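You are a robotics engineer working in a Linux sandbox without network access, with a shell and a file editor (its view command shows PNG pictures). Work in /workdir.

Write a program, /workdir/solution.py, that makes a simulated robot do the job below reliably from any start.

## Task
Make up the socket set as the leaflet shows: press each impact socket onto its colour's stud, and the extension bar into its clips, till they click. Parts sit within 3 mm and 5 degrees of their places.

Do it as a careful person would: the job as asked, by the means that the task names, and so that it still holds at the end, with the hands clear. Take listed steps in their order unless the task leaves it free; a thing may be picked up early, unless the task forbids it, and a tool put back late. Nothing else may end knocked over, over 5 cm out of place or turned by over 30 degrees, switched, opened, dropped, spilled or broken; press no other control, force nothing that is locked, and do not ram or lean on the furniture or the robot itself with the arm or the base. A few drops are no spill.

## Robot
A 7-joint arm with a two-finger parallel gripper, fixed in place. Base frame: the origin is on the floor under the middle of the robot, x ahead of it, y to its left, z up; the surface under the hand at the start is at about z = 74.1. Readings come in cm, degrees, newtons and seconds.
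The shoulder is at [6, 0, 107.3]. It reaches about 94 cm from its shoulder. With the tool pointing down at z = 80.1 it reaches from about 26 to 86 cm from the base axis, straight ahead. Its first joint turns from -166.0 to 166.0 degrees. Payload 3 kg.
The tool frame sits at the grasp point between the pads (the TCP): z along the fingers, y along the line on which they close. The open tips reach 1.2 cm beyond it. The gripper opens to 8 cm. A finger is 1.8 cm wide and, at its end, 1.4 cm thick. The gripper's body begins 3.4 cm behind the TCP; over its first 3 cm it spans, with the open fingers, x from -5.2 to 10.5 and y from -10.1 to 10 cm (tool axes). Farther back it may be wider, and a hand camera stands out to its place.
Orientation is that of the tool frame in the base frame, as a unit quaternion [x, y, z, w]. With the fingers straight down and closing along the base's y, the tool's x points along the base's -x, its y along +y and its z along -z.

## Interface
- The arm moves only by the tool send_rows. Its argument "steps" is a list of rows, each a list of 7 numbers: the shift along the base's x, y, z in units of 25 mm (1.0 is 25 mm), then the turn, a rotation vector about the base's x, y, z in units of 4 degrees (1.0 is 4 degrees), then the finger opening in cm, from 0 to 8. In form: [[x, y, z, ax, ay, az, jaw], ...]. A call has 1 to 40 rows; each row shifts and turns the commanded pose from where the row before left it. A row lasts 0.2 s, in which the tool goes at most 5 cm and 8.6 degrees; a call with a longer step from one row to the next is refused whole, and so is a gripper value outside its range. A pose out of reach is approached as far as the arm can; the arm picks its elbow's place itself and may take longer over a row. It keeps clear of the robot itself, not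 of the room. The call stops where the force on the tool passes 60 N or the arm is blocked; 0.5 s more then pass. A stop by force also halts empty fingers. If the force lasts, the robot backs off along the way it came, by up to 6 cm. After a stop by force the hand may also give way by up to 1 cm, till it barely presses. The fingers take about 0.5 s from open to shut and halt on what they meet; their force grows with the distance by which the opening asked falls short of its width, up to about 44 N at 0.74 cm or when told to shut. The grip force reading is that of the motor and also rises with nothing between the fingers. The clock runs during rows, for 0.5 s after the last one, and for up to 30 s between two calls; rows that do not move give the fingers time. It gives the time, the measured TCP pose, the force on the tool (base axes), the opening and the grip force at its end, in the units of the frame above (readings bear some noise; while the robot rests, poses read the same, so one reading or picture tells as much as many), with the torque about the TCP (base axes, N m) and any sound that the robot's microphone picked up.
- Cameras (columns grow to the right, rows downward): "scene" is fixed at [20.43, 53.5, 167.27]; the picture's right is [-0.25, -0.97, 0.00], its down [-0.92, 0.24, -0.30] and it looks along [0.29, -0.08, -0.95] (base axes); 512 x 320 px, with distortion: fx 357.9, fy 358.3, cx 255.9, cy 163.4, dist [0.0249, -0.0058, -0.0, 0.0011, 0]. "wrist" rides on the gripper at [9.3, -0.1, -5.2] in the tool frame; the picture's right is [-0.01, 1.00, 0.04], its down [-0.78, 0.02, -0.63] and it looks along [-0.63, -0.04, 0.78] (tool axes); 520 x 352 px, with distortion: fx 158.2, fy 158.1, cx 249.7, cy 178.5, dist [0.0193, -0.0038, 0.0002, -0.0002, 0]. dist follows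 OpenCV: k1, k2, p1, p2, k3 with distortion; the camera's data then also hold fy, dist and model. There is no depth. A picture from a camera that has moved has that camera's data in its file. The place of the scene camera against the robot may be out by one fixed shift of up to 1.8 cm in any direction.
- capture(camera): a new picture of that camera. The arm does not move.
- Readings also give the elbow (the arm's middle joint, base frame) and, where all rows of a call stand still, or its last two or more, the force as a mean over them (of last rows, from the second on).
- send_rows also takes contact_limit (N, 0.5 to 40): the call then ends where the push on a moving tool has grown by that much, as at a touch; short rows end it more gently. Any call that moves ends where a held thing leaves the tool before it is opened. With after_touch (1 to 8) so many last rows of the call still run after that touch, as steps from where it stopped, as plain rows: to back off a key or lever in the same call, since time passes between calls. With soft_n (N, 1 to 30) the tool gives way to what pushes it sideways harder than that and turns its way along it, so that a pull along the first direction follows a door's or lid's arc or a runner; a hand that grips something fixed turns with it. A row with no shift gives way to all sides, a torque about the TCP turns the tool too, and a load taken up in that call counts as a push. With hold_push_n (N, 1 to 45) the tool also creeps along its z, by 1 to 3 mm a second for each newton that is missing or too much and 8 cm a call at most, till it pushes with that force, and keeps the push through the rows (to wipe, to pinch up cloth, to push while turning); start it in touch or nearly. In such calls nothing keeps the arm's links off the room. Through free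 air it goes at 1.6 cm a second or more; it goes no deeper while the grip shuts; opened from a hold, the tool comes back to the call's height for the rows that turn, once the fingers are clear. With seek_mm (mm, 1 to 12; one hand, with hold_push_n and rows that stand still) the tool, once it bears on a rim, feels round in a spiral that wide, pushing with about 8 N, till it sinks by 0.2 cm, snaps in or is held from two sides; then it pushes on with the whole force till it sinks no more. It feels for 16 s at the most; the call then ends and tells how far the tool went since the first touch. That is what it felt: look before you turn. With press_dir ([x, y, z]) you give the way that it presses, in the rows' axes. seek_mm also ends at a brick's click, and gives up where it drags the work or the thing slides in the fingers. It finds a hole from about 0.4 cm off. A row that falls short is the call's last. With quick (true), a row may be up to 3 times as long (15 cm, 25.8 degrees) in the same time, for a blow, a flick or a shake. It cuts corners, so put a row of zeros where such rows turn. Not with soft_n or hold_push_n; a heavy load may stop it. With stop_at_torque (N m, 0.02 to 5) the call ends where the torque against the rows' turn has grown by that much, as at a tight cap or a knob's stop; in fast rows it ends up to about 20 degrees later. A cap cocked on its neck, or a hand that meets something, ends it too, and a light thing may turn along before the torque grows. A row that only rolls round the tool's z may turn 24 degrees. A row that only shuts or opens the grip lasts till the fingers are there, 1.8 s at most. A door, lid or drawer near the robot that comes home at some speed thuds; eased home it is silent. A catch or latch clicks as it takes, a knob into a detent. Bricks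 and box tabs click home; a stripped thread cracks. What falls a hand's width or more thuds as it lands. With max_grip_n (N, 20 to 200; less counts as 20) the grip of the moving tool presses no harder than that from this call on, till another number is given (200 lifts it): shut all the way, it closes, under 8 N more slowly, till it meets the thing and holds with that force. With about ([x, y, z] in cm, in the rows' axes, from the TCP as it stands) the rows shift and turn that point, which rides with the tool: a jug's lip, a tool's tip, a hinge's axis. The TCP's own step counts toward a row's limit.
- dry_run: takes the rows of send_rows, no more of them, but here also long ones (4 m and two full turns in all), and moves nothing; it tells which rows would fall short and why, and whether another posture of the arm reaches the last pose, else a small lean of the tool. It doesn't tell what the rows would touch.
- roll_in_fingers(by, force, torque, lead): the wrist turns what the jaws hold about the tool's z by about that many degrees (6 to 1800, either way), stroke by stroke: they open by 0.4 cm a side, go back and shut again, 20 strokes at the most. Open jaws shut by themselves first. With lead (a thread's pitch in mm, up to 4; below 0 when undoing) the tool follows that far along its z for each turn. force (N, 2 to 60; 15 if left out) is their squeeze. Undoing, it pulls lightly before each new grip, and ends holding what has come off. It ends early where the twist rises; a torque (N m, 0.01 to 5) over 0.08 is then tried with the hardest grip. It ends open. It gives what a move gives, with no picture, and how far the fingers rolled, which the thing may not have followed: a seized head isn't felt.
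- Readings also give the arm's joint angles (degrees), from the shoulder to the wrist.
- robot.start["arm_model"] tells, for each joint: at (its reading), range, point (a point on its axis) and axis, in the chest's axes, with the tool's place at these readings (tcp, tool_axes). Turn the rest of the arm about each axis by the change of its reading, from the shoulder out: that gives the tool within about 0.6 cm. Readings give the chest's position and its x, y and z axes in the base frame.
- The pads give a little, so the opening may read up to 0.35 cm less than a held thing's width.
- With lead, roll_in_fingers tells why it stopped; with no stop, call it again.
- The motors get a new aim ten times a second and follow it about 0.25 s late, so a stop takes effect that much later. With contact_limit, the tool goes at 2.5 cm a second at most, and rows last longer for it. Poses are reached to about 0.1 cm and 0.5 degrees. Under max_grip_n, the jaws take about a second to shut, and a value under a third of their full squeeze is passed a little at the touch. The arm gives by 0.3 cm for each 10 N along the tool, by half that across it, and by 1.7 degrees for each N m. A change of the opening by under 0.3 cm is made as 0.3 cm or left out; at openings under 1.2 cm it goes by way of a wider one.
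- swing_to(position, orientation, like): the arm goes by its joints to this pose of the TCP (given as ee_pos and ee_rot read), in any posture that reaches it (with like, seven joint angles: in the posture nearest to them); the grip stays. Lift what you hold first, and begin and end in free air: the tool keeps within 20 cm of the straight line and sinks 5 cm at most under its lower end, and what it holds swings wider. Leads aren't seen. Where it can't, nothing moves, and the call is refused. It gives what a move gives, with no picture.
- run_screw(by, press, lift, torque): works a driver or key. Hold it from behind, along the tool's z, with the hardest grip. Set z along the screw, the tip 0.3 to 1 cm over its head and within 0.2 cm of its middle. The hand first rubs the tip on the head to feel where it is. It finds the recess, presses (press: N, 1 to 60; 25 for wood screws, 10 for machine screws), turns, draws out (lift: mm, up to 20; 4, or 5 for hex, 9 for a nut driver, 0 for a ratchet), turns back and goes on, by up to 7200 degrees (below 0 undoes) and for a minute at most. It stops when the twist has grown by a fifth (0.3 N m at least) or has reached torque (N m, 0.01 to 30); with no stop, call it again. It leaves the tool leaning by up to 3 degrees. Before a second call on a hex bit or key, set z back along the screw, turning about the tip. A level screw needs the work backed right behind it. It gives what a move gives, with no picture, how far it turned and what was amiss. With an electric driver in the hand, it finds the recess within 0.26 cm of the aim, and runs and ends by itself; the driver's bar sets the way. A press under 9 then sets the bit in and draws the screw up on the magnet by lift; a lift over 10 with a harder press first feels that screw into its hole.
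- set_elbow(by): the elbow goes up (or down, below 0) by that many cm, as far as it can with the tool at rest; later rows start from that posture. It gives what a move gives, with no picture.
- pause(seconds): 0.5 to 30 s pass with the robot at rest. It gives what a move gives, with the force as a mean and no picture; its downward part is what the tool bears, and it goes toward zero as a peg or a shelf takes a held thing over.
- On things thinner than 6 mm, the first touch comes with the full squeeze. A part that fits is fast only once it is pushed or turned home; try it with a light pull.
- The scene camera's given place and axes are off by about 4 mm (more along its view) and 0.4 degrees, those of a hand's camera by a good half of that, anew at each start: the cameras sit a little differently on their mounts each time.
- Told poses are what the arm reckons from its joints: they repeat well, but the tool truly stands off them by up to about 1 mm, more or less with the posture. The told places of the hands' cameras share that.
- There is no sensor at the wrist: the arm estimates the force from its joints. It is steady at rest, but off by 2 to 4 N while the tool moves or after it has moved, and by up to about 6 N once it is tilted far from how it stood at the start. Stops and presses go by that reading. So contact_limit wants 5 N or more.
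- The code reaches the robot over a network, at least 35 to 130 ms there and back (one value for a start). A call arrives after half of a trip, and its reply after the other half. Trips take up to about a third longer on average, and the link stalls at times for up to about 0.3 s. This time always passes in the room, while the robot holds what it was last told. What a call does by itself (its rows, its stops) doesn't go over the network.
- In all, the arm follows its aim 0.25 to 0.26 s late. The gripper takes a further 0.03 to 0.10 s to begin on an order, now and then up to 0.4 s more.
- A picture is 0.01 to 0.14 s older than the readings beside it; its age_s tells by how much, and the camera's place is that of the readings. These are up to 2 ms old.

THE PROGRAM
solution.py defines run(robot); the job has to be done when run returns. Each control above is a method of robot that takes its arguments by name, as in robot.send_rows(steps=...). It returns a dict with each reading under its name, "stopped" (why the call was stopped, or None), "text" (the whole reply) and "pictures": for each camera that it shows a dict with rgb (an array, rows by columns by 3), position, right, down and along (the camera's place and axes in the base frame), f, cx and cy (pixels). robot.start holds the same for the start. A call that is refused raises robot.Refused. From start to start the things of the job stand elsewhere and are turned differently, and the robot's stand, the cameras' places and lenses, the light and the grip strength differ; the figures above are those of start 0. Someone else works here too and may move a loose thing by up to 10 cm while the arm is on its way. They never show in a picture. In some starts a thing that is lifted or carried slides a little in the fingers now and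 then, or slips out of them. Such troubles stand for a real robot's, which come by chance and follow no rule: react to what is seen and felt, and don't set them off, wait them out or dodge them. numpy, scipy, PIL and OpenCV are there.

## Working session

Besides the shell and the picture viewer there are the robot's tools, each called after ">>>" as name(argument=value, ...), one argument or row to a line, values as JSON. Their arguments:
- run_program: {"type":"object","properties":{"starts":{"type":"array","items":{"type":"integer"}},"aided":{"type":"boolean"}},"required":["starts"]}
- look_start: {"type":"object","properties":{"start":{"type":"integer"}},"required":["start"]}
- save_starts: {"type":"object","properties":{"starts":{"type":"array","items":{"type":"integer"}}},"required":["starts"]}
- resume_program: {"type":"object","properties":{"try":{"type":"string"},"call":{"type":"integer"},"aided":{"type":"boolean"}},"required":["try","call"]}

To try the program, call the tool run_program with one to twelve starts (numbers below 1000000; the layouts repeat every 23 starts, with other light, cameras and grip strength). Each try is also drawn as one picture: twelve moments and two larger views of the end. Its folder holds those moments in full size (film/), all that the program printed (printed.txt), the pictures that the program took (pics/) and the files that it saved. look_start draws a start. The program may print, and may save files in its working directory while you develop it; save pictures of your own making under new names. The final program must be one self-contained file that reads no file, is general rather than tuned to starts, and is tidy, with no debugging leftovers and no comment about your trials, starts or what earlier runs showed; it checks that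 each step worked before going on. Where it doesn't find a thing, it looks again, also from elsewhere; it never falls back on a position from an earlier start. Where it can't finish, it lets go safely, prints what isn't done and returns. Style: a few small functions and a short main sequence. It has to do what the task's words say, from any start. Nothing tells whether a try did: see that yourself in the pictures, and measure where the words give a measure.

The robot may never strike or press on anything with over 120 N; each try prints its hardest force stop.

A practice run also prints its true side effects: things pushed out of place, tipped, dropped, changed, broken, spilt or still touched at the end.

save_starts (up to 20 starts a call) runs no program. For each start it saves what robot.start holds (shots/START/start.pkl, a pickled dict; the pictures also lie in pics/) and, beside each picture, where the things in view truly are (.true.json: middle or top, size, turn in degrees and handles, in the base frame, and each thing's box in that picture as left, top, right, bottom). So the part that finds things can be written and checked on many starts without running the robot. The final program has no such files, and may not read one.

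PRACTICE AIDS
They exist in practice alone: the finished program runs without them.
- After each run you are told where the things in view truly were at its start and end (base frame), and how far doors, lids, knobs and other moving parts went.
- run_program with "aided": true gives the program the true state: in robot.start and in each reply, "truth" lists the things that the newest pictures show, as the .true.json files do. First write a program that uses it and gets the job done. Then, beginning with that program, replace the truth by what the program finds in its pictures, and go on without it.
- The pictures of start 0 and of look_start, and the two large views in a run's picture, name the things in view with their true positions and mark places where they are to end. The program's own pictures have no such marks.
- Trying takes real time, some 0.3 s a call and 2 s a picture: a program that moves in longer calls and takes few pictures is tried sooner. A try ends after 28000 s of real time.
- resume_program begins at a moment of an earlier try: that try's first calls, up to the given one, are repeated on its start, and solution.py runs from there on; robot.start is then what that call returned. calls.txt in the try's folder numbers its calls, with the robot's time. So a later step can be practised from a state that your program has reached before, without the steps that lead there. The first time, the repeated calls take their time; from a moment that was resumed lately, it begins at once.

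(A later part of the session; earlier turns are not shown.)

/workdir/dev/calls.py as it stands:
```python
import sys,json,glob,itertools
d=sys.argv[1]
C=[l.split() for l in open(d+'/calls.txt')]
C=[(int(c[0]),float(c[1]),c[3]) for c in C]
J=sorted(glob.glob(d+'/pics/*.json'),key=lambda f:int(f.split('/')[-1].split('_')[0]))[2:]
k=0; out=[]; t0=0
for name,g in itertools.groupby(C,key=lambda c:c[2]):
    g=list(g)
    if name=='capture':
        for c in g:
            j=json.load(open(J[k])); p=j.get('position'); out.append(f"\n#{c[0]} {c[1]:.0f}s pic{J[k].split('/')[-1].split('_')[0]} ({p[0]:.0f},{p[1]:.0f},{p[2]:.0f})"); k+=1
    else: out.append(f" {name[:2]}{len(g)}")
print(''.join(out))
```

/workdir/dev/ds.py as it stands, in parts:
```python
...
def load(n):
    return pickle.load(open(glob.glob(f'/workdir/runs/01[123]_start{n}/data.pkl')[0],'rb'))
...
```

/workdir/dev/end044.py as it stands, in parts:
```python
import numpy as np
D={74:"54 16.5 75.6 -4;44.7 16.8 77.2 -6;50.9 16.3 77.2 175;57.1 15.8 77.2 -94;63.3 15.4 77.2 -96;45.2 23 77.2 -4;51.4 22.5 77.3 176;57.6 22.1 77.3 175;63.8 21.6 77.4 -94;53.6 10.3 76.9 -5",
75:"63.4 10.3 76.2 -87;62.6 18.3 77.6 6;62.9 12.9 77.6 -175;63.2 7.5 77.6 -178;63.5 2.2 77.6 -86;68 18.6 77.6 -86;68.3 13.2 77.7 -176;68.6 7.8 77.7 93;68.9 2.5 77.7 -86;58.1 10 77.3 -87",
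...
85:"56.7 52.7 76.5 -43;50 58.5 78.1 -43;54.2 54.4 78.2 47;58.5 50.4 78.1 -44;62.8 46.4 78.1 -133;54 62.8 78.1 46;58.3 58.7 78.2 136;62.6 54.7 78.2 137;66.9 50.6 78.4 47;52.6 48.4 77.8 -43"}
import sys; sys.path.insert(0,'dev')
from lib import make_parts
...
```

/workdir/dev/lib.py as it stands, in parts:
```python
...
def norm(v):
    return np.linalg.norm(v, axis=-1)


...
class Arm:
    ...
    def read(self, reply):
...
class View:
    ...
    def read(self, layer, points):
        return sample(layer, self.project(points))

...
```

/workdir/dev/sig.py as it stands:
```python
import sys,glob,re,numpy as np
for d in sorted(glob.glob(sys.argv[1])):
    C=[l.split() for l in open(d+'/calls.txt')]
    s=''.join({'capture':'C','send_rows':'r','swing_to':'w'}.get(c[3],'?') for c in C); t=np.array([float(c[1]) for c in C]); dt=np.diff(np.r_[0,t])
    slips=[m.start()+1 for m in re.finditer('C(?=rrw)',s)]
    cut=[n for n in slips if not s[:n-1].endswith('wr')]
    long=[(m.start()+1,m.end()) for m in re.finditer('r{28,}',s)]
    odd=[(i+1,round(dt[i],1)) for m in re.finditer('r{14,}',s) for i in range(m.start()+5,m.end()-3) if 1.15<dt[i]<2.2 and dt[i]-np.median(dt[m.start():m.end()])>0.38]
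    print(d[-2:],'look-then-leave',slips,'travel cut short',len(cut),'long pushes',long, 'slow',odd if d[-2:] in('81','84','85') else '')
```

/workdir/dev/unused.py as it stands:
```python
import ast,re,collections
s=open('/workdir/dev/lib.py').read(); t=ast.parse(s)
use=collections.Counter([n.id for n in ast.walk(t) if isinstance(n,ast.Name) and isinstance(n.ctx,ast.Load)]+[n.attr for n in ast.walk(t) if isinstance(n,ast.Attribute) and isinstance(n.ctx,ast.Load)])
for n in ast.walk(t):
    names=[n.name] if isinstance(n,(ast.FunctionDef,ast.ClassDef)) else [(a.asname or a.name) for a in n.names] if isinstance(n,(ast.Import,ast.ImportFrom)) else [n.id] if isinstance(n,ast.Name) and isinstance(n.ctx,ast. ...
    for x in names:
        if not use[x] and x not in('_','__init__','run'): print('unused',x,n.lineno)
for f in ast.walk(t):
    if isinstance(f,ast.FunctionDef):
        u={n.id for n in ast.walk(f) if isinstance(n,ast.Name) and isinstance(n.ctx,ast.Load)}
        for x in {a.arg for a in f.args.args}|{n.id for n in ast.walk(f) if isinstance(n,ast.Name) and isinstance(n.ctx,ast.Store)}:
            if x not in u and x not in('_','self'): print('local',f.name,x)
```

>>> run_program(
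  starts=[86,87,88,89,90,91,92,93,94,95,96,108],
)

```text
start 86: the program ran to its end; ended at 793 s after 593 calls; force stops 0; side effects: none; picture: runs/048_start86/film.png
truly, at the start (base frame, cm): socket holder middle [45.1, 53.3, 75.7], turned -42.0 degrees; fifteen-millimetre impact socket middle [72.4, 31.1, 76.0], turned 5.0 degrees; seventeen-millimetre impact socket middle [27.7, 65.5, 76.0], turned 115.0 degrees; nineteen-millimetre impact socket middle [64.3, 39.2, 76.2], turned 92.0 degrees; twenty-one-millimetre impact socket middle [35.0, 70.5, 76.3], turned -128.0 degrees; twenty-two-millimetre impact socket middle [17.4, 57.4, 76.7], turned 14.0 degrees; twenty-four-millimetre impact socket middle [71.2, 27.1, 76.8], turned -125.0 degrees; twenty-seven-millimetre impact socket middle [16.6, 72.6, 76.8], turned 135.0 degrees; thirty-millimetre impact socket middle [50.6, 24.1, 76.8], turned -179.0 degrees; long extension bar middle [57.2, 24.7, 76.4], turned -50.0 degrees; socket set parts board middle [21.3, 66.9, 74.3], turned -43.0 degrees
truly, at the end (base frame, cm): socket holder middle [45.1, 53.3, 75.7], turned -42.0 degrees; fifteen-millimetre impact socket middle [38.4, 58.8, 77.2], turned -129.0 degrees; seventeen-millimetre impact socket middle [42.7, 54.9, 77.3], turned -133.0 degrees; nineteen-millimetre impact socket middle [46.9, 51.1, 77.2], turned -133.0 degrees; twenty-one-millimetre impact socket middle [51.2, 47.2, 77.2], turned -42.0 degrees; twenty-two-millimetre impact socket middle [42.3, 63.0, 77.2], turned -42.0 degrees; twenty-four-millimetre impact socket middle [46.5, 59.2, 77.3], turned -132.0 degrees; twenty-seven-millimetre impact socket middle [50.8, 55.3, 77.3], turned 137.0 degrees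; thirty-millimetre impact socket middle [55.1, 51.5, 77.3], turned -132.0 degrees; long extension bar middle [41.2, 49.0, 76.9], turned -42.0 degrees; socket set parts board middle [63.6, 30.1, 75.0], turned -50.0 degrees; socket set parts board middle [21.3, 66.9, 74.3], turned -43.0 degrees
All eight sockets and the extension bar have clicked home.

start 87: the program ran to its end; ended at 804 s after 591 calls; force stops 0; side effects: none; picture: runs/048_start87/film.png
truly, at the start (base frame, cm): socket holder middle [53.1, -0.9, 76.2], turned -141.0 degrees; fifteen-millimetre impact socket middle [43.4, 21.7, 76.5], turned 163.0 degrees; seventeen-millimetre impact socket middle [40.8, 29.6, 76.5], turned -165.0 degrees; nineteen-millimetre impact socket middle [40.6, -27.2, 75.8], turned -153.0 degrees; twenty-one-millimetre impact socket middle [42.0, 18.3, 76.8], turned 78.0 degrees; twenty-two-millimetre impact socket middle [53.0, 28.6, 77.1], turned -76.0 degrees; twenty-four-millimetre impact socket middle [71.5, -21.6, 77.2], turned 7.0 degrees; twenty-seven-millimetre impact socket middle [50.8, -19.7, 77.2], turned 32.0 degrees; thirty-millimetre impact socket middle [71.5, -2.3, 76.4], turned -134.0 degrees; long extension bar middle [57.3, 22.3, 76.8], turned 84.0 degrees; socket set parts board middle [62.9, -21.8, 74.9], turned 101.0 degrees
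truly, at the end (base frame, cm): socket holder middle [53.1, -0.9, 76.2], turned -141.0 degrees; fifteen-millimetre impact socket middle [59.2, 4.5, 77.6], turned -140.0 degrees; seventeen-millimetre impact socket middle [55.0, 1.1, 77.6], turned -140.0 degrees; nineteen-millimetre impact socket middle [50.8, -2.3, 77.6], turned -141.0 degrees; twenty-one-millimetre impact socket middle [46.7, -5.8, 77.6], turned -141.0 degrees; twenty-two-millimetre impact socket middle [62.6, 0.3, 77.6], turned -140.0 degrees; twenty-four-millimetre impact socket middle [58.4, -3.1, 77.7], turned 40.0 degrees; twenty-seven-millimetre impact socket middle [54.2, -6.5, 77.8], turned 40.0 degrees; thirty-millimetre impact socket middle [50.1, -9.9, 77.7], turned -141.0 degrees; long extension bar middle [49.7, 3.3, 77.3], turned -141.0 degrees; socket set parts board middle [49.6, 23.0, 75.6], turned 84.0 degrees; socket set parts board middle [62.9, -21.8, 74.9], turned 101.0 degrees; leaflet middle [88.7, 1.9, 88.3], turned -86.0 degrees
All eight sockets and the extension bar have clicked home.

start 88: the program ran to its end; ended at 1219 s after 939 calls; force stops 0; side effects: none; picture: runs/048_start88/film.png
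truly, at the start (base frame, cm): socket holder middle [57.8, 41.2, 74.9], turned -51.0 degrees; fifteen-millimetre impact socket middle [77.6, 15.4, 75.3], turned -27.0 degrees; seventeen-millimetre impact socket middle [48.6, 60.3, 75.3], turned 45.0 degrees; nineteen-millimetre impact socket middle [82.1, 19.0, 75.5], turned -108.0 degrees; twenty-one-millimetre impact socket middle [29.4, 56.2, 75.6], turned 107.0 degrees; twenty-two-millimetre impact socket middle [38.7, 41.0, 75.1], turned -26.0 degrees; twenty-four-millimetre impact socket middle [64.0, 13.7, 76.1], turned -152.0 degrees; twenty-seven-millimetre impact socket middle [40.1, 29.5, 75.2], turned -23.0 degrees; thirty-millimetre impact socket middle [87.9, 13.9, 75.2], turned -102.0 degrees; long extension bar middle [68.2, 16.2, 75.7], turned -49.0 degrees
truly, at the end (base frame, cm): socket holder middle [56.7, 40.3, 74.9], turned -51.0 degrees; fifteen-millimetre impact socket middle [50.7, 47.1, 76.5], turned -50.0 degrees; seventeen-millimetre impact socket middle [54.5, 42.4, 76.5], turned 39.0 degrees; nineteen-millimetre impact socket middle [58.3, 37.7, 76.5], turned -140.0 degrees; twenty-one-millimetre impact socket middle [62.1, 33.0, 76.5], turned -140.0 degrees; twenty-two-millimetre impact socket middle [55.4, 50.9, 76.5], turned -52.0 degrees; twenty-four-millimetre impact socket middle [59.2, 46.2, 76.6], turned -140.0 degrees; twenty-seven-millimetre impact socket middle [63.0, 41.5, 76.6], turned -50.0 degrees; thirty-millimetre impact socket middle [66.8, 36.8, 76.6], turned -52.0 degrees; long extension bar middle [52.0, 36.5, 76.2], turned -51.0 degrees; socket set parts board middle [36.8, 59.7, 73.5], turned -55.0 degrees; socket set parts board middle [74.8, 21.9, 74.3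], turned -49.0 degrees
All eight sockets and the extension bar have clicked home.

start 89: the program ran to its end; ended at 959 s after 774 calls; force stops 0; side effects: none; picture: runs/048_start89/film.png
truly, at the start (base frame, cm): socket holder middle [70.9, 13.1, 75.9], turned -5.0 degrees; fifteen-millimetre impact socket middle [77.3, -21.0, 75.3], turned -152.0 degrees; seventeen-millimetre impact socket middle [80.2, 26.7, 75.3], turned -23.0 degrees; nineteen-millimetre impact socket middle [76.7, -12.2, 76.3], turned -138.0 degrees; twenty-one-millimetre impact socket middle [57.5, 45.6, 76.5], turned 129.0 degrees; twenty-two-millimetre impact socket middle [73.4, 28.7, 76.0], turned -129.0 degrees; twenty-four-millimetre impact socket middle [66.4, 43.6, 77.0], turned -127.0 degrees; twenty-seven-millimetre impact socket middle [80.6, -0.2, 77.0], turned 170.0 degrees; thirty-millimetre impact socket middle [94.4, -9.2, 76.1], turned 32.0 degrees; long extension bar middle [63.1, -9.2, 76.5], turned -80.0 degrees
truly, at the end (base frame, cm): socket holder middle [70.9, 13.1, 75.9], turned -4.0 degrees; fifteen-millimetre impact socket middle [62.1, 13.3, 77.4], turned -4.0 degrees; seventeen-millimetre impact socket middle [67.9, 12.9, 77.4], turned 175.0 degrees; nineteen-millimetre impact socket middle [73.8, 12.4, 77.4], turned -5.0 degrees; twenty-one-millimetre impact socket middle [79.6, 12.0, 77.4], turned -5.0 degrees; twenty-two-millimetre impact socket middle [62.6, 19.2, 77.4], turned -94.0 degrees; twenty-four-millimetre impact socket middle [68.4, 18.7, 77.5], turned 176.0 degrees; twenty-seven-millimetre impact socket middle [74.2, 18.3, 77.5], turned 175.0 degrees; thirty-millimetre impact socket middle [80.0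, 17.8, 77.5], turned -95.0 degrees; long extension bar middle [70.4, 7.2, 77.1], turned -4.0 degrees; socket set parts board middle [71.4, -7.8, 75.2], turned -80.0 degrees
All eight sockets and the extension bar have clicked home.

start 90: the program ran to its end; ended at 1230 s after 1003 calls; force stops 3, the hardest at 80 N; side effects: none; picture: runs/048_start90/film.png
truly, at the start (base frame, cm): socket holder middle [66.5, -12.7, 75.6], turned -107.0 degrees; fifteen-millimetre impact socket middle [72.1, -28.9, 75.9], turned 82.0 degrees; seventeen-millimetre impact socket middle [48.8, -3.8, 75.0], turned -127.0 degrees; nineteen-millimetre impact socket middle [47.0, -32.2, 75.2], turned 131.0 degrees; twenty-one-millimetre impact socket middle [71.8, 12.4, 76.2], turned 101.0 degrees; twenty-two-millimetre impact socket middle [74.5, 23.7, 75.7], turned -109.0 degrees; twenty-four-millimetre impact socket middle [51.6, -46.6, 75.7], turned 5.0 degrees; twenty-seven-millimetre impact socket middle [69.2, 19.2, 76.6], turned 134.0 degrees; thirty-millimetre impact socket middle [70.0, -50.4, 75.7], turned 156.0 degrees; long extension bar middle [57.0, -34.6, 76.2], turned -96.0 degrees; socket set parts board middle [70.4, 12.2, 74.3], turned -111.0 degrees; pump crank middle [59.4, 38.3, 77.7], turned -74.0 degrees; shaft cap middle [68.7, 35.0, 75.4], turned -74.0 degrees; priming stopper middle [66.2, 40.0, 75.8], turned -74.0 degrees
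truly, at the end (base frame, cm): socket holder middle [66.4, -12.8, 75.6], turned -106.0 degrees; fifteen-millimetre impact socket middle [68.4, -4.7, 77.0], turned 163.0 degrees; seventeen-millimetre impact socket middle [66.8, -10.0, 77.0], turned 166.0 degrees; nineteen-millimetre impact socket middle [65.2, -15.4, 77.0], turned -103.0 degrees; twenty-one-millimetre impact socket middle [63.6, -20.8, 77.0], turned -13.0 degrees; twenty-two-millimetre impact socket middle [73.7, -6.2, 77.0], turned -107.0 degrees; twenty-four-millimetre impact socket middle [72.2, -11.6, 77.2], turned 76.0 degrees; twenty-seven-millimetre impact socket middle [70.6, -17.0, 77.1], turned 164.0 degrees; thirty-millimetre impact socket middle [69.0, -22.3, 77.1], turned 161.0 degrees; long extension bar middle [61.0, -11.2, 76.7], turned -106.0 degrees; socket set parts board middle [70.4, 12.2, 74.3], turned -111.0 degrees; socket set parts board middle [64.9, -35.5, 74.9], turned -96.0 degrees
All eight sockets and the extension bar have clicked home.

start 91: the program ran to its end; ended at 1162 s after 898 calls; force stops 0; side effects: none; picture: runs/048_start91/film.png
truly, at the start (base frame, cm): socket holder middle [45.1, 51.5, 75.1], turned -39.0 degrees; fifteen-millimetre impact socket middle [34.4, 44.0, 74.6], turned -48.0 degrees; seventeen-millimetre impact socket middle [18.1, 65.6, 75.5], turned -34.0 degrees; nineteen-millimetre impact socket middle [40.3, 39.1, 74.7], turned 25.0 degrees; twenty-one-millimetre impact socket middle [19.3, 77.9, 74.9], turned 111.0 degrees; twenty-two-millimetre impact socket middle [33.7, 82.5, 75.6], turned -44.0 degrees; twenty-four-millimetre impact socket middle [75.3, 29.1, 75.3], turned -77.0 degrees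; twenty-seven-millimetre impact socket middle [29.5, 62.2, 76.2], turned 27.0 degrees; thirty-millimetre impact socket middle [82.6, 44.7, 75.3], turned 163.0 degrees; long extension bar middle [59.4, 30.9, 75.8], turned -46.0 degrees; pump crank middle [2.1, 74.3, 77.5], turned -15.0 degrees
truly, at the end (base frame, cm): socket holder middle [45.0, 51.4, 75.1], turned -39.0 degrees; fifteen-millimetre impact socket middle [38.2, 56.4, 76.6], turned -129.0 degrees; seventeen-millimetre impact socket middle [42.6, 52.9, 76.6], turned -130.0 degrees; nineteen-millimetre impact socket middle [46.9, 49.3, 76.6], turned -40.0 degrees; twenty-one-millimetre impact socket middle [51.3, 45.8, 76.6], turned -130.0 degrees; twenty-two-millimetre impact socket middle [41.8, 60.8, 76.6], turned -129.0 degrees; twenty-four-millimetre impact socket middle [46.1, 57.2, 76.7], turned -39.0 degrees; twenty-seven-millimetre impact socket middle [50.5, 53.7, 76.7], turned 51.0 degrees; thirty-millimetre impact socket middle [54.8, 50.1, 76.7], turned 52.0 degrees; long extension bar middle [41.5, 47.1, 76.3], turned -39.0 degrees; socket set parts board middle [28.4, 66.6, 73.8], turned -42.0 degrees; socket set parts board middle [65.2, 36.5, 74.5], turned -46.0 degrees
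All eight sockets and the extension bar have clicked home.

start 92: the program ran to its end; ended at 1005 s after 830 calls; force stops 0; side effects: none; picture: runs/048_start92/film.png
truly, at the start (base frame, cm): socket holder middle [48.8, 53.5, 75.8], turned -42.0 degrees; fifteen-millimetre impact socket middle [58.8, 63.2, 75.3], turned 29.0 degrees; seventeen-millimetre impact socket middle [43.9, 41.1, 75.3], turned 141.0 degrees; nineteen-millimetre impact socket middle [46.0, 35.3, 75.4], turned 178.0 degrees; twenty-one-millimetre impact socket middle [36.5, 70.9, 76.4], turned -170.0 degrees; twenty-two-millimetre impact socket middle [25.8, 56.4, 76.8], turned 48.0 degrees; twenty-four-millimetre impact socket middle [63.2, 28.7, 76.9], turned 54.0 degrees; twenty-seven-millimetre impact socket middle [36.4, 40.1, 76.0], turned -20.0 degrees; thirty-millimetre impact socket middle [72.1, 34.9, 76.9], turned 0.0 degrees; long extension bar middle [55.2, 23.9, 76.5], turned -41.0 degrees; socket set parts board middle [28.9, 64.9, 74.5], turned -35.0 degrees
truly, at the end (base frame, cm): socket holder middle [48.6, 53.2, 75.8], turned -43.0 degrees; fifteen-millimetre impact socket middle [42.2, 58.5, 77.3], turned -132.0 degrees; seventeen-millimetre impact socket middle [46.3, 54.8, 77.3], turned -42.0 degrees; nineteen-millimetre impact socket middle [50.4, 51.0, 77.3], turned -132.0 degrees; twenty-one-millimetre impact socket middle [54.4, 47.3, 77.3], turned -133.0 degrees; twenty-two-millimetre impact socket middle [45.9, 62.6, 77.3], turned 48.0 degrees; twenty-four-millimetre impact socket middle [50.0, 58.8, 77.4], turned 48.0 degrees; twenty-seven-millimetre impact socket middle [54.1, 55.1, 77.4], turned -43.0 degrees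; thirty-millimetre impact socket middle [58.2, 51.4, 77.4], turned 48.0 degrees; long extension bar middle [44.8, 49.1, 77.0], turned -43.0 degrees; socket set parts board middle [60.3, 29.9, 75.2], turned -41.0 degrees; socket set parts board middle [28.8, 65.0, 74.5], turned -35.0 degrees
All eight sockets and the extension bar have clicked home.

start 93: the program ran to its end; ended at 1106 s after 801 calls; force stops 0; side effects: none; picture: runs/048_start93/film.png
truly, at the start (base frame, cm): socket holder middle [54.8, 8.1, 75.6], turned 1.0 degrees; fifteen-millimetre impact socket middle [51.0, -6.8, 75.1], turned 103.0 degrees; seventeen-millimetre impact socket middle [53.3, 21.2, 75.1], turned 5.0 degrees; nineteen-millimetre impact socket middle [63.0, -28.0, 75.3], turned 136.0 degrees; twenty-one-millimetre impact socket middle [77.3, 14.1, 75.4], turned 95.0 degrees; twenty-two-millimetre impact socket middle [80.9, 42.8, 75.7], turned 175.0 degrees; twenty-four-millimetre impact socket middle [70.6, 7.6, 75.8], turned -85.0 degrees; twenty-seven-millimetre impact socket middle [56.1, 32.0, 76.7], turned -1.0 degrees; thirty-millimetre impact socket middle [75.4, -26.1, 75.8], turned 160.0 degrees; long extension bar middle [58.1, -17.6, 75.7], turned -163.0 degrees; pump crank middle [53.9, 59.1, 77.9], turned -92.0 degrees; shaft cap middle [61.4, 53.3, 75.5], turned -92.0 degrees; socket set parts board middle [65.1, 31.0, 74.4], turned -108.0 degrees; priming stopper middle [60.7, 58.6, 75.9], turned -92.0 degrees; wing nut middle [69.3, 52.8, 75.7], turned -97.0 degrees; wing nut middle [66.7, 57.5, 75.7], turned -122.0 degrees
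truly, at the end (base frame, cm): socket holder middle [54.8, 8.1, 75.6], turned 1.0 degrees; fifteen-millimetre impact socket middle [46.8, 7.6, 77.0], turned 90.0 degrees; seventeen-millimetre impact socket middle [52.1, 7.7, 77.1], turned -178.0 degrees; nineteen-millimetre impact socket middle [57.5, 7.8, 77.0], turned -178.0 degrees; twenty-one-millimetre impact socket middle [62.9, 7.8, 77.0], turned -89.0 degrees; twenty-two-millimetre impact socket middle [46.7, 13.0, 77.1], turned -90.0 degrees; twenty-four-millimetre impact socket middle [52.1, 13.0, 77.1], turned -89.0 degrees; twenty-seven-millimetre impact socket middle [57.4, 13.1, 77.1], turned 1.0 degrees; thirty-millimetre impact socket middle [62.8, 13.2, 77.1], turned -179.0 degrees; long extension bar middle [54.8, 2.7, 76.8], turned 1.0 degrees; socket set parts board middle [65.7, -15.1, 75.0], turned -78.0 degrees; socket set parts board middle [65.2, 31.0, 74.4], turned -108.0 degrees
All eight sockets and the extension bar have clicked home.

start 94: the program ran to its end; ended at 1047 s after 738 calls; force stops 0; side effects: none; picture: runs/048_start94/film.png
truly, at the start (base frame, cm): socket holder middle [64.8, 0.0, 76.5], turned -107.0 degrees; fifteen-millimetre impact socket middle [77.7, -11.0, 75.9], turned 111.0 degrees; seventeen-millimetre impact socket middle [79.0, 28.2, 76.0], turned 151.0 degrees; nineteen-millimetre impact socket middle [54.1, 25.0, 77.0], turned 0.0 degrees; twenty-one-millimetre impact socket middle [61.4, 34.0, 77.1], turned 165.0 degrees; twenty-two-millimetre impact socket middle [73.9, -26.1, 77.5], turned 137.0 degrees; twenty-four-millimetre impact socket middle [46.9, -4.4, 76.7], turned -72.0 degrees; twenty-seven-millimetre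 impact socket middle [57.6, -20.6, 77.6], turned 116.0 degrees; thirty-millimetre impact socket middle [47.5, -18.0, 76.7], turned 88.0 degrees; long extension bar middle [66.7, 30.2, 77.2], turned 111.0 degrees
truly, at the end (base frame, cm): socket holder middle [64.8, 0.0, 76.5], turned -107.0 degrees; fifteen-millimetre impact socket middle [66.9, 8.3, 78.0], turned 162.0 degrees; seventeen-millimetre impact socket middle [65.2, 2.8, 78.0], turned -16.0 degrees; nineteen-millimetre impact socket middle [63.6, -2.6, 78.0], turned -105.0 degrees; twenty-one-millimetre impact socket middle [62.0, -8.1, 78.0], turned -106.0 degrees; twenty-two-millimetre impact socket middle [72.3, 6.7, 78.0], turned 164.0 degrees; twenty-four-millimetre impact socket middle [70.7, 1.2, 78.2], turned -107.0 degrees; twenty-seven-millimetre impact socket middle [69.1, -4.3, 78.1], turned 163.0 degrees; thirty-millimetre impact socket middle [67.4, -9.8, 78.1], turned 74.0 degrees; long extension bar middle [59.3, 1.6, 77.7], turned -107.0 degrees; socket set parts board middle [59.0, 27.4, 75.9], turned 111.0 degrees; socket set parts board middle [64.0, -27.7, 75.2], turned 82.0 degrees
All eight sockets and the extension bar have clicked home.

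start 95: the program ran to its end; ended at 881 s after 616 calls; force stops 0; side effects: none; picture: runs/048_start95/film.png
truly, at the start (base frame, cm): socket holder middle [65.2, -3.0, 76.6], turned -102.0 degrees; fifteen-millimetre impact socket middle [78.6, -8.4, 76.1], turned -80.0 degrees; seventeen-millimetre impact socket middle [57.1, 16.1, 77.0], turned 42.0 degrees; nineteen-millimetre impact socket middle [70.2, -28.8, 77.1], turned 114.0 degrees; twenty-one-millimetre impact socket middle [72.8, 20.8, 77.2], turned -150.0 degrees; twenty-two-millimetre impact socket middle [51.6, 8.1, 76.7], turned -85.0 degrees; twenty-four-millimetre impact socket middle [47.5, 0.4, 76.8], turned -40.0 degrees; twenty-seven-millimetre impact socket middle [79.1, 30.2, 76.8], turned -57.0 degrees; thirty-millimetre impact socket middle [78.6, -33.7, 76.8], turned -87.0 degrees; long extension bar middle [50.4, -28.1, 77.3], turned -91.0 degrees; socket set parts board middle [66.8, 20.2, 75.4], turned -110.0 degrees; socket set parts board middle [58.1, -28.2, 76.0], turned -91.0 degrees
truly, at the end (base frame, cm): socket holder middle [65.2, -3.0, 76.6], turned -102.0 degrees; fifteen-millimetre impact socket middle [66.5, 5.0, 78.1], turned 169.0 degrees; seventeen-millimetre impact socket middle [65.4, -0.3, 78.1], turned 169.0 degrees; nineteen-millimetre impact socket middle [64.3, -5.6, 78.1], turned -102.0 degrees; twenty-one-millimetre impact socket middle [63.2, -10.9, 78.1], turned 169.0 degrees; twenty-two-millimetre impact socket middle [71.7, 3.9, 78.1], turned -101.0 degrees; twenty-four-millimetre impact socket middle [70.7, -1.4, 78.1], turned -11.0 degrees; twenty-seven-millimetre impact socket middle [69.6, -6.7, 78.2], turned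 -102.0 degrees; thirty-millimetre impact socket middle [68.5, -12.0, 78.2], turned -10.0 degrees; long extension bar middle [59.9, -1.9, 77.7], turned -102.0 degrees; socket set parts board middle [58.1, -28.2, 76.0], turned -91.0 degrees; socket set parts board middle [66.8, 20.2, 75.4], turned -110.0 degrees
All eight sockets and the extension bar have clicked home.

start 96: the program ran to its end; ended at 963 s after 670 calls; force stops 0; side effects: none; picture: runs/048_start96/film.png
truly, at the start (base frame, cm): socket holder middle [60.8, 29.5, 74.9], turned -152.0 degrees; fifteen-millimetre impact socket middle [51.5, 15.1, 74.3], turned -164.0 degrees; seventeen-millimetre impact socket middle [78.4, 23.8, 74.4], turned 15.0 degrees; nineteen-millimetre impact socket middle [72.7, -5.7, 74.5], turned -174.0 degrees; twenty-one-millimetre impact socket middle [47.1, 41.9, 74.6], turned 49.0 degrees; twenty-two-millimetre impact socket middle [50.2, 50.8, 75.8], turned -96.0 degrees; twenty-four-millimetre impact socket middle [91.2, 1.4, 75.1], turned 106.0 degrees; twenty-seven-millimetre impact socket middle [63.8, 47.3, 75.9], turned -28.0 degrees; thirty-millimetre impact socket middle [54.4, 5.0, 75.5], turned -48.0 degrees; long extension bar middle [61.8, 5.5, 75.0], turned 151.0 degrees; socket set parts board middle [69.7, 6.0, 74.3], turned -86.0 degrees
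truly, at the end (base frame, cm): socket holder middle [60.8, 29.5, 74.9], turned -152.0 degrees; fifteen-millimetre impact socket middle [67.9, 33.7, 76.4], turned -153.0 degrees; seventeen-millimetre impact socket middle [63.1, 31.1, 76.3], turned -154.0 degrees; nineteen-millimetre impact socket middle [58.2, 28.5, 76.3], turned -63.0 degrees; twenty-one-millimetre impact socket middle [53.3, 26.0, 76.4], turned -153.0 degrees; twenty-two-millimetre impact socket middle [70.5, 28.8, 76.3], turned -152.0 degrees; twenty-four-millimetre impact socket middle [65.6, 26.2, 76.4], turned -62.0 degrees; twenty-seven-millimetre impact socket middle [60.7, 23.7, 76.4], turned 28.0 degrees; thirty-millimetre impact socket middle [55.9, 21.1, 76.5], turned -62.0 degrees; long extension bar middle [58.2, 34.4, 76.0], turned -152.0 degrees; socket set parts board middle [69.7, 6.0, 74.3], turned -86.0 degrees; socket set parts board middle [61.6, 53.6, 73.6], turned -57.0 degrees
All eight sockets and the extension bar have clicked home.

start 108: the program ran to its end; ended at 251 s after 201 calls; force stops 0; side effects: none; picture: runs/048_start108/film.png
truly, at the start (base frame, cm): socket holder middle [56.7, 52.6, 76.5], turned -43.0 degrees; fifteen-millimetre impact socket middle [41.4, 47.0, 76.0], turned -15.0 degrees; seventeen-millimetre impact socket middle [34.1, 62.5, 76.9], turned -56.0 degrees; nineteen-millimetre impact socket middle [52.6, 32.9, 76.1], turned -2.0 degrees; twenty-one-millimetre impact socket middle [37.9, 66.2, 77.2], turned 117.0 degrees; twenty-two-millimetre impact socket middle [35.4, 80.7, 76.6], turned 33.0 degrees; twenty-four-millimetre impact socket middle [39.0, 62.5, 77.7], turned 150.0 degrees; twenty-seven-millimetre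 impact socket middle [60.8, 30.8, 77.7], turned 101.0 degrees; thirty-millimetre impact socket middle [83.6, 19.2, 76.8], turned -33.0 degrees; long extension bar middle [32.0, 59.6, 77.2], turned -43.0 degrees; pump crank middle [14.5, 72.8, 78.8], turned -21.0 degrees
truly, at the end (base frame, cm): socket holder middle [56.6, 52.4, 76.5], turned -43.0 degrees; fifteen-millimetre impact socket middle [41.4, 47.0, 76.0], turned -15.0 degrees; seventeen-millimetre impact socket middle [34.0, 62.5, 76.9], turned -56.0 degrees; nineteen-millimetre impact socket middle [52.6, 32.9, 76.1], turned -2.0 degrees; twenty-one-millimetre impact socket middle [37.9, 66.2, 77.2], turned 117.0 degrees; twenty-two-millimetre impact socket middle [38.1, 88.1, 76.6], turned 34.0 degrees; twenty-four-millimetre impact socket middle [58.1, 58.5, 78.2], turned 48.0 degrees; twenty-seven-millimetre impact socket middle [60.8, 30.8, 77.7], turned 101.0 degrees; thirty-millimetre impact socket middle [83.6, 19.2, 76.8], turned -33.0 degrees; long extension bar middle [32.0, 59.6, 77.2], turned -43.0 degrees; pump crank middle [14.5, 72.8, 78.8], turned -21.0 degrees; socket set parts board middle [37.8, 65.7, 75.9], turned -43.0 degrees
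Stopped: the 22 mm socket cannot be taken where it lies. Not fitted: 22 mm socket, 30 mm socket, 27 mm socket, 17 mm socket, 15 mm socket, 21 mm socket, 19 mm socket, extension bar.
```

```bash
cd /workdir && cp solution.py dev/solution_048.py; python3 dev/calls.py runs/048_start108 | tail -28; python3 dev/sig.py 'runs/048_*' | cut -c1-110; grep -n "def locate" -B42 -A22 src/80_job.py
```

```text
#11 12s pic013 (34,10,107) sw1
#13 14s pic015 (16,28,107) se1 sw2 se1
#18 21s pic021 (48,54,90) se1 sw1 se1
#22 26s pic026 (53,49,92) se1 sw1 se1
#26 30s pic030 (48,44,86) se1 sw3 se1
#32 36s pic038 (59,51,92) se1 sw1 se1
#36 40s pic042 (63,57,91) se1 sw2 se1
#41 57s pic050 (30,56,90) se1 sw2 se1
#46 64s pic056 (46,54,91) se1 sw1 se1
#50 72s pic061 (46,56,89) se5 sw1 se1
#58 88s pic071 (51,53,90) se50 sw1 se1
#111 139s pic132 (43,72,90) se1 sw4 se1
#118 148s pic140 (28,75,85) se1 sw1 se1
#122 152s pic144 (26,80,91) se1 sw1 se1
#126 156s pic149 (26,80,91) se1 sw4 se1
#133 166s pic157 (42,74,91) se1 sw1 se1
#137 170s pic161 (42,74,91) se1 sw4 se1
#144 179s pic169 (29,77,85) se1 sw1 se1
#148 184s pic173 (29,77,85) se1 sw4 se1
#155 192s pic181 (42,74,91) se1 sw1 se1
#159 197s pic186 (42,74,91) se1 sw4 se1
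#166 205s pic194 (29,77,85) se1 sw1 se1
#170 210s pic198 (29,77,85) se1 sw4 se1
#177 218s pic206 (42,74,91) se1 sw1 se1
#181 223s pic210 (42,74,91) se1 sw3 se1
#187 231s pic217 (29,77,85) se1 sw1 se1
#191 235s pic221 (29,77,85) se1 sw3 se1
#197 243s pic228 (42,73,91) se1 sw2 se1
08 look-then-leave [] travel cut short 0 long pushes [(59, 108)] slow 
86 look-then-leave [] travel cut short 0 long pushes [(147, 175), (562, 591)] slow 
87 look-then-leave [324] travel cut short 1 long pushes [] slow 
88 look-then-leave [413, 432, 717] travel cut short 2 long pushes [(64, 107), (130, 177), (199, 239), (260, 30
89 look-then-leave [] travel cut short 0 long pushes [(64, 96), (117, 154), (211, 254), (275, 314), (413, 455)
90 look-then-leave [] travel cut short 0 long pushes [(65, 107), (153, 193), (215, 256), (258, 293), (314, 358
91 look-then-leave [] travel cut short 0 long pushes [(65, 103), (167, 205), (265, 308), (328, 366), (454, 493
92 look-then-leave [] travel cut short 0 long pushes [(58, 100), (121, 165), (186, 225), (247, 289), (363, 399
93 look-then-leave [172, 192, 301, 558] travel cut short 4 long pushes [(215, 242), (473, 507), (698, 729)] sl
94 look-then-leave [389] travel cut short 1 long pushes [] slow 
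95 look-then-leave [] travel cut short 0 long pushes [(586, 614)] slow 
96 look-then-leave [] travel cut short 0 long pushes [] slow 
114-    def dislike(sights):
115-        off_axis = angle(sights, guess[:3, 2])
116-        cost = 20 * ramp(abs(off_axis - 90), 45, 80) ** 2 + (0 if part.is_socket else abs(off_axis - 55) / 12)
117-        return cost + slanting(35)(sights) + sum(5 * ramp(angle(sights, target - view.eye), 45, 0) for view in views)
118-
119-    bench, views, merit, hope = job.bench, [], 0, 0
120-    while len(views) < 2 or (merit < 2 * SURE and hope > SURE / 5 and len(views) < 4):
121-        target = apply(guess, (0 if part.is_socket else -2.5) * Z)
122-        views.append(job.look_at(target, dislike))
123-        earlier = merit if len(views) > 2 else 0
124-        merit, pose = identify(bench, views[-2:], part, guess)
125-        if merit > SURE / 2 and norm((pose - guess)[:3, 2:].ravel()) < 0.3:  # another pair of views bears it out
126-            merit += earlier
127-        if merit < SURE / 2 and len(views) > 1:  # it may have been moved between the views
128-            merit, pose = identify(bench, views[-1:], part, guess)
129-            merit = min(merit, SURE / 2)
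130-        guess, hope = pose if merit > SURE / 8 else guess, max(merit, hope / 3)
131-    for other in bench.parts:
132-        if other is not part and not other.clicked:
133-            sureness, pose = identify(bench, views[-2:], other, guess, 16)
134-            same_place = norm((pose - guess)[:3, 3]) < 1
135-            if sureness > max(2 * SURE, merit * same_place):
136-                other.pose, merit = pose, 0 if same_place else merit
137-    if merit > SURE:
138-        part.pose = guess
139-        bench.chart_rests(views[-2:], guess[:3, 3])
140-    return merit > SURE
141-
142-
143-def places_to_seek(job, part):
144-    """Yields poses near which the part may be: the known ones, then those that new, wider looks suggest."""
145-    bench, known, part.pose = job.bench, part.pose, None
146-    yield from [known] * (known is not None)
147-    while part.leads:
148-        yield part.leads.pop(0)
149-    yield from gather_leads(bench, survey(job, job.arm.bearing(bench.holder[:3, 3])), part)
150-    for target in bench.search_grid(bench.holder if known is None else known, job.arm.shoulder):
151-        merit, pose = identify(bench, [job.look_at(target, slanting(15), distance=26)], part, shift(target), 22)
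152-        if merit > SURE / 2:
153-            yield pose
154-
155-
156:def locate(job, part):
157-    if not any(inspect(job, part, guess) for guess in places_to_seek(job, part)):
158-        raise CannotFinish(f"the {part.name} was not found")
159-    part.leads = []
```

View /workdir/runs/048_start108/film.png

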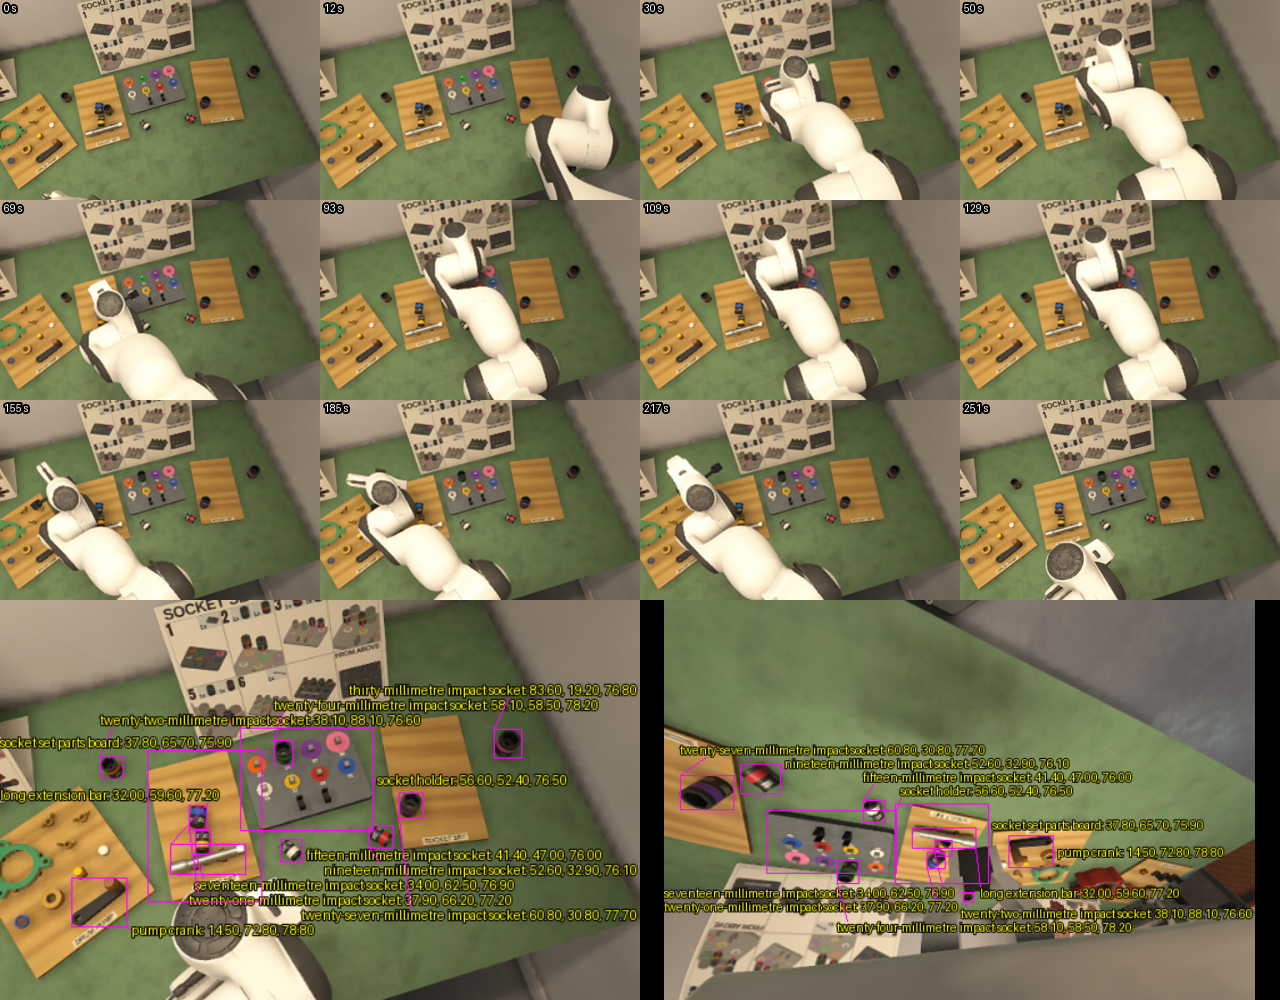

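```bash
cd /workdir && rm -f v/a.png && python3 - <<'EOF'
import json,cv2,numpy as np
ims=[]
for n in (132,140,144):
    f='runs/048_start108/pics/%d_wrist'%n; j=json.load(open(f+'.json')); im=cv2.imread(f+'.png'); U=[]
    for p,c in (((35.4,80.7,76.6),(255,255,0)),((38.1,88.1,76.6),(255,0,255))):
        q=np.array([j['right'],j['down'],j['along']])@(np.array(p)-j['position']); u=(int(j['cx']+j['f']*q[0]/q[2]),int(j['cy']+j['f']*q[1]/q[2])); cv2.circle(im,u,30,c,1); U.append(u)
    ims.append(im[:,50:470])
cv2.imwrite('v/a.png',np.hstack(ims))
print('distance from shoulder',np.linalg.norm(np.array([38.1,88.1,76.6])-[6,0,107.3]))
EOF
python3 - <<'EOF'
import re
s=open('/workdir/dev/end044.py').read()
D='''D={86:"45.1 53.3 75.7 -42;38.4 58.8 77.2 -129;42.7 54.9 77.3 -133;46.9 51.1 77.2 -133;51.2 47.2 77.2 -42;42.3 63 77.2 -42;46.5 59.2 77.3 -132;50.8 55.3 77.3 137;55.1 51.5 77.3 -132;41.2 49 76.9 -42",
87:"53.1 -.9 76.2 -141;59.2 4.5 77.6 -140;55 1.1 77.6 -140;50.8 -2.3 77.6 -141;46.7 -5.8 77.6 -141;62.6 .3 77.6 -140;58.4 -3.1 77.7 40;54.2 -6.5 77.8 40;50.1 -9.9 77.7 -141;49.7 3.3 77.3 -141",
88:"56.7 40.3 74.9 -51;50.7 47.1 76.5 -50;54.5 42.4 76.5 39;58.3 37.7 76.5 -140;62.1 33 76.5 -140;55.4 50.9 76.5 -52;59.2 46.2 76.6 -140;63 41.5 76.6 -50;66.8 36.8 76.6 -52;52 36.5 76.2 -51",
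89:"70.9 13.1 75.9 -4;62.1 13.3 77.4 -4;67.9 12.9 77.4 175;73.8 12.4 77.4 -5;79.6 12 77.4 -5;62.6 19.2 77.4 -94;68.4 18.7 77.5 176;74.2 18.3 77.5 175;80 17.8 77.5 -95;70.4 7.2 77.1 -4",
90:"66.4 -12.8 75.6 -106;68.4 -4.7 77 163;66.8 -10 77 166;65.2 -15.4 77 -103;63.6 -20.8 77 -13;73.7 -6.2 77 -107;72.2 -11.6 77.2 76;70.6 -17 77.1 164;69 -22.3 77.1 161;61 -11.2 76.7 -106",
91:"45 51.4 75.1 -39;38.2 56.4 76.6 -129;42.6 52.9 76.6 -130;46.9 49.3 76.6 -40;51.3 45.8 76.6 -130;41.8 60.8 76.6 -129;46.1 57.2 76.7 -39;50.5 53.7 76.7 51;54.8 50.1 76.7 52;41.5 47.1 76.3 -39",
92:"48.6 53.2 75.8 -43;42.2 58.5 77.3 -132;46.3 54.8 77.3 -42;50.4 51 77.3 -132;54.4 47.3 77.3 -133;45.9 62.6 77.3 48;50 58.8 77.4 48;54.1 55.1 77.4 -43;58.2 51.4 77.4 48;44.8 49.1 77 -43",
93:"54.8 8.1 75.6 1;46.8 7.6 77 90;52.1 7.7 77.1 -178;57.5 7.8 77 -178;62.9 7.8 77 -89;46.7 13 77.1 -90;52.1 13 77.1 -89;57.4 13.1 77.1 1;62.8 13.2 77.1 -179;54.8 2.7 76.8 1",
94:"64.8 0 76.5 -107;66.9 8.3 78 162;65.2 2.8 78 -16;63.6 -2.6 78 -105;62 -8.1 78 -106;72.3 6.7 78 164;70.7 1.2 78.2 -107;69.1 -4.3 78.1 163;67.4 -9.8 78.1 74;59.3 1.6 77.7 -107",
95:"65.2 -3 76.6 -102;66.5 5 78.1 169;65.4 -.3 78.1 169;64.3 -5.6 78.1 -102;63.2 -10.9 78.1 169;71.7 3.9 78.1 -101;70.7 -1.4 78.1 -11;69.6 -6.7 78.2 -102;68.5 -12 78.2 -10;59.9 -1.9 77.7 -102",
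96:"60.8 29.5 74.9 -152;67.9 33.7 76.4 -153;63.1 31.1 76.3 -154;58.2 28.5 76.3 -63;53.3 26 76.4 -153;70.5 28.8 76.3 -152;65.6 26.2 76.4 -62;60.7 23.7 76.4 28;55.9 21.1 76.5 -62;58.2 34.4 76 -152"}
'''
open('/workdir/dev/end048.py','w').write(D+s[s.index('import sys;'):].join(['import numpy as np\n','']))
EOF
python3 dev/end048.py | sed 's/dz \[.*\]//'
```

```text
distance from shoulder 98.66362044847128
86 S 0.991 xy max 0.07  3d max 0.10 yaw max 3.1 bar dir 0
87 S 0.929 xy max 0.11  3d max 0.12 yaw max 0.7 bar dir 0
88 S 1.042 xy max 0.03  3d max 0.03 yaw max 1.0 bar dir 0
89 S 1.007 xy max 0.09  3d max 0.10 yaw max 0.6 bar dir 0
90 S 0.965 xy max 0.08  3d max 0.11 yaw max 3.4 bar dir 0
91 S 0.968 xy max 0.07  3d max 0.07 yaw max 1.2 bar dir 0
92 S 0.954 xy max 0.08  3d max 0.09 yaw max 0.6 bar dir 0
93 S 0.925 xy max 0.08  3d max 0.10 yaw max 1.2 bar dir 0
94 S 0.985 xy max 0.08  3d max 0.10 yaw max 1.6 bar dir 0
95 S 0.932 xy max 0.07  3d max 0.10 yaw max 1.6 bar dir 0
96 S 0.949 xy max 0.06  3d max 0.08 yaw max 1.7 bar dir 0
```

View /workdir/v/a.png

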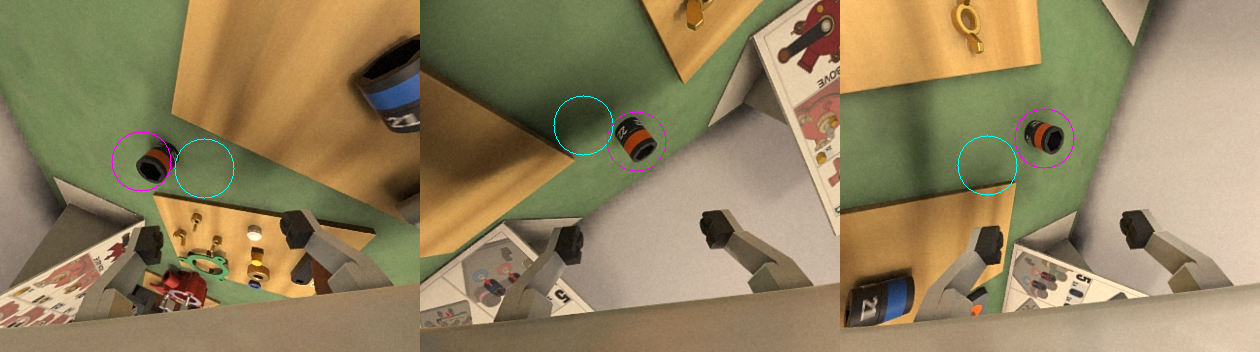

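```bash
cd /workdir && cmp solution.py runs/048_start96/solution.py && echo "identical to tested"; grep -nE "truth|pickle|[^_a-z]open\(|imwrite|imread" solution.py; grep -n "print(" solution.py; python3 dev/unused.py; wc -l solution.py
```

```text
identical to tested
1800:        print("All eight sockets and the extension bar have clicked home.")
1803:        print(f"Stopped: {trouble}. Not fitted: {', '.join(part.name for part in parts if not part.clicked)}.")
1806 solution.py
```

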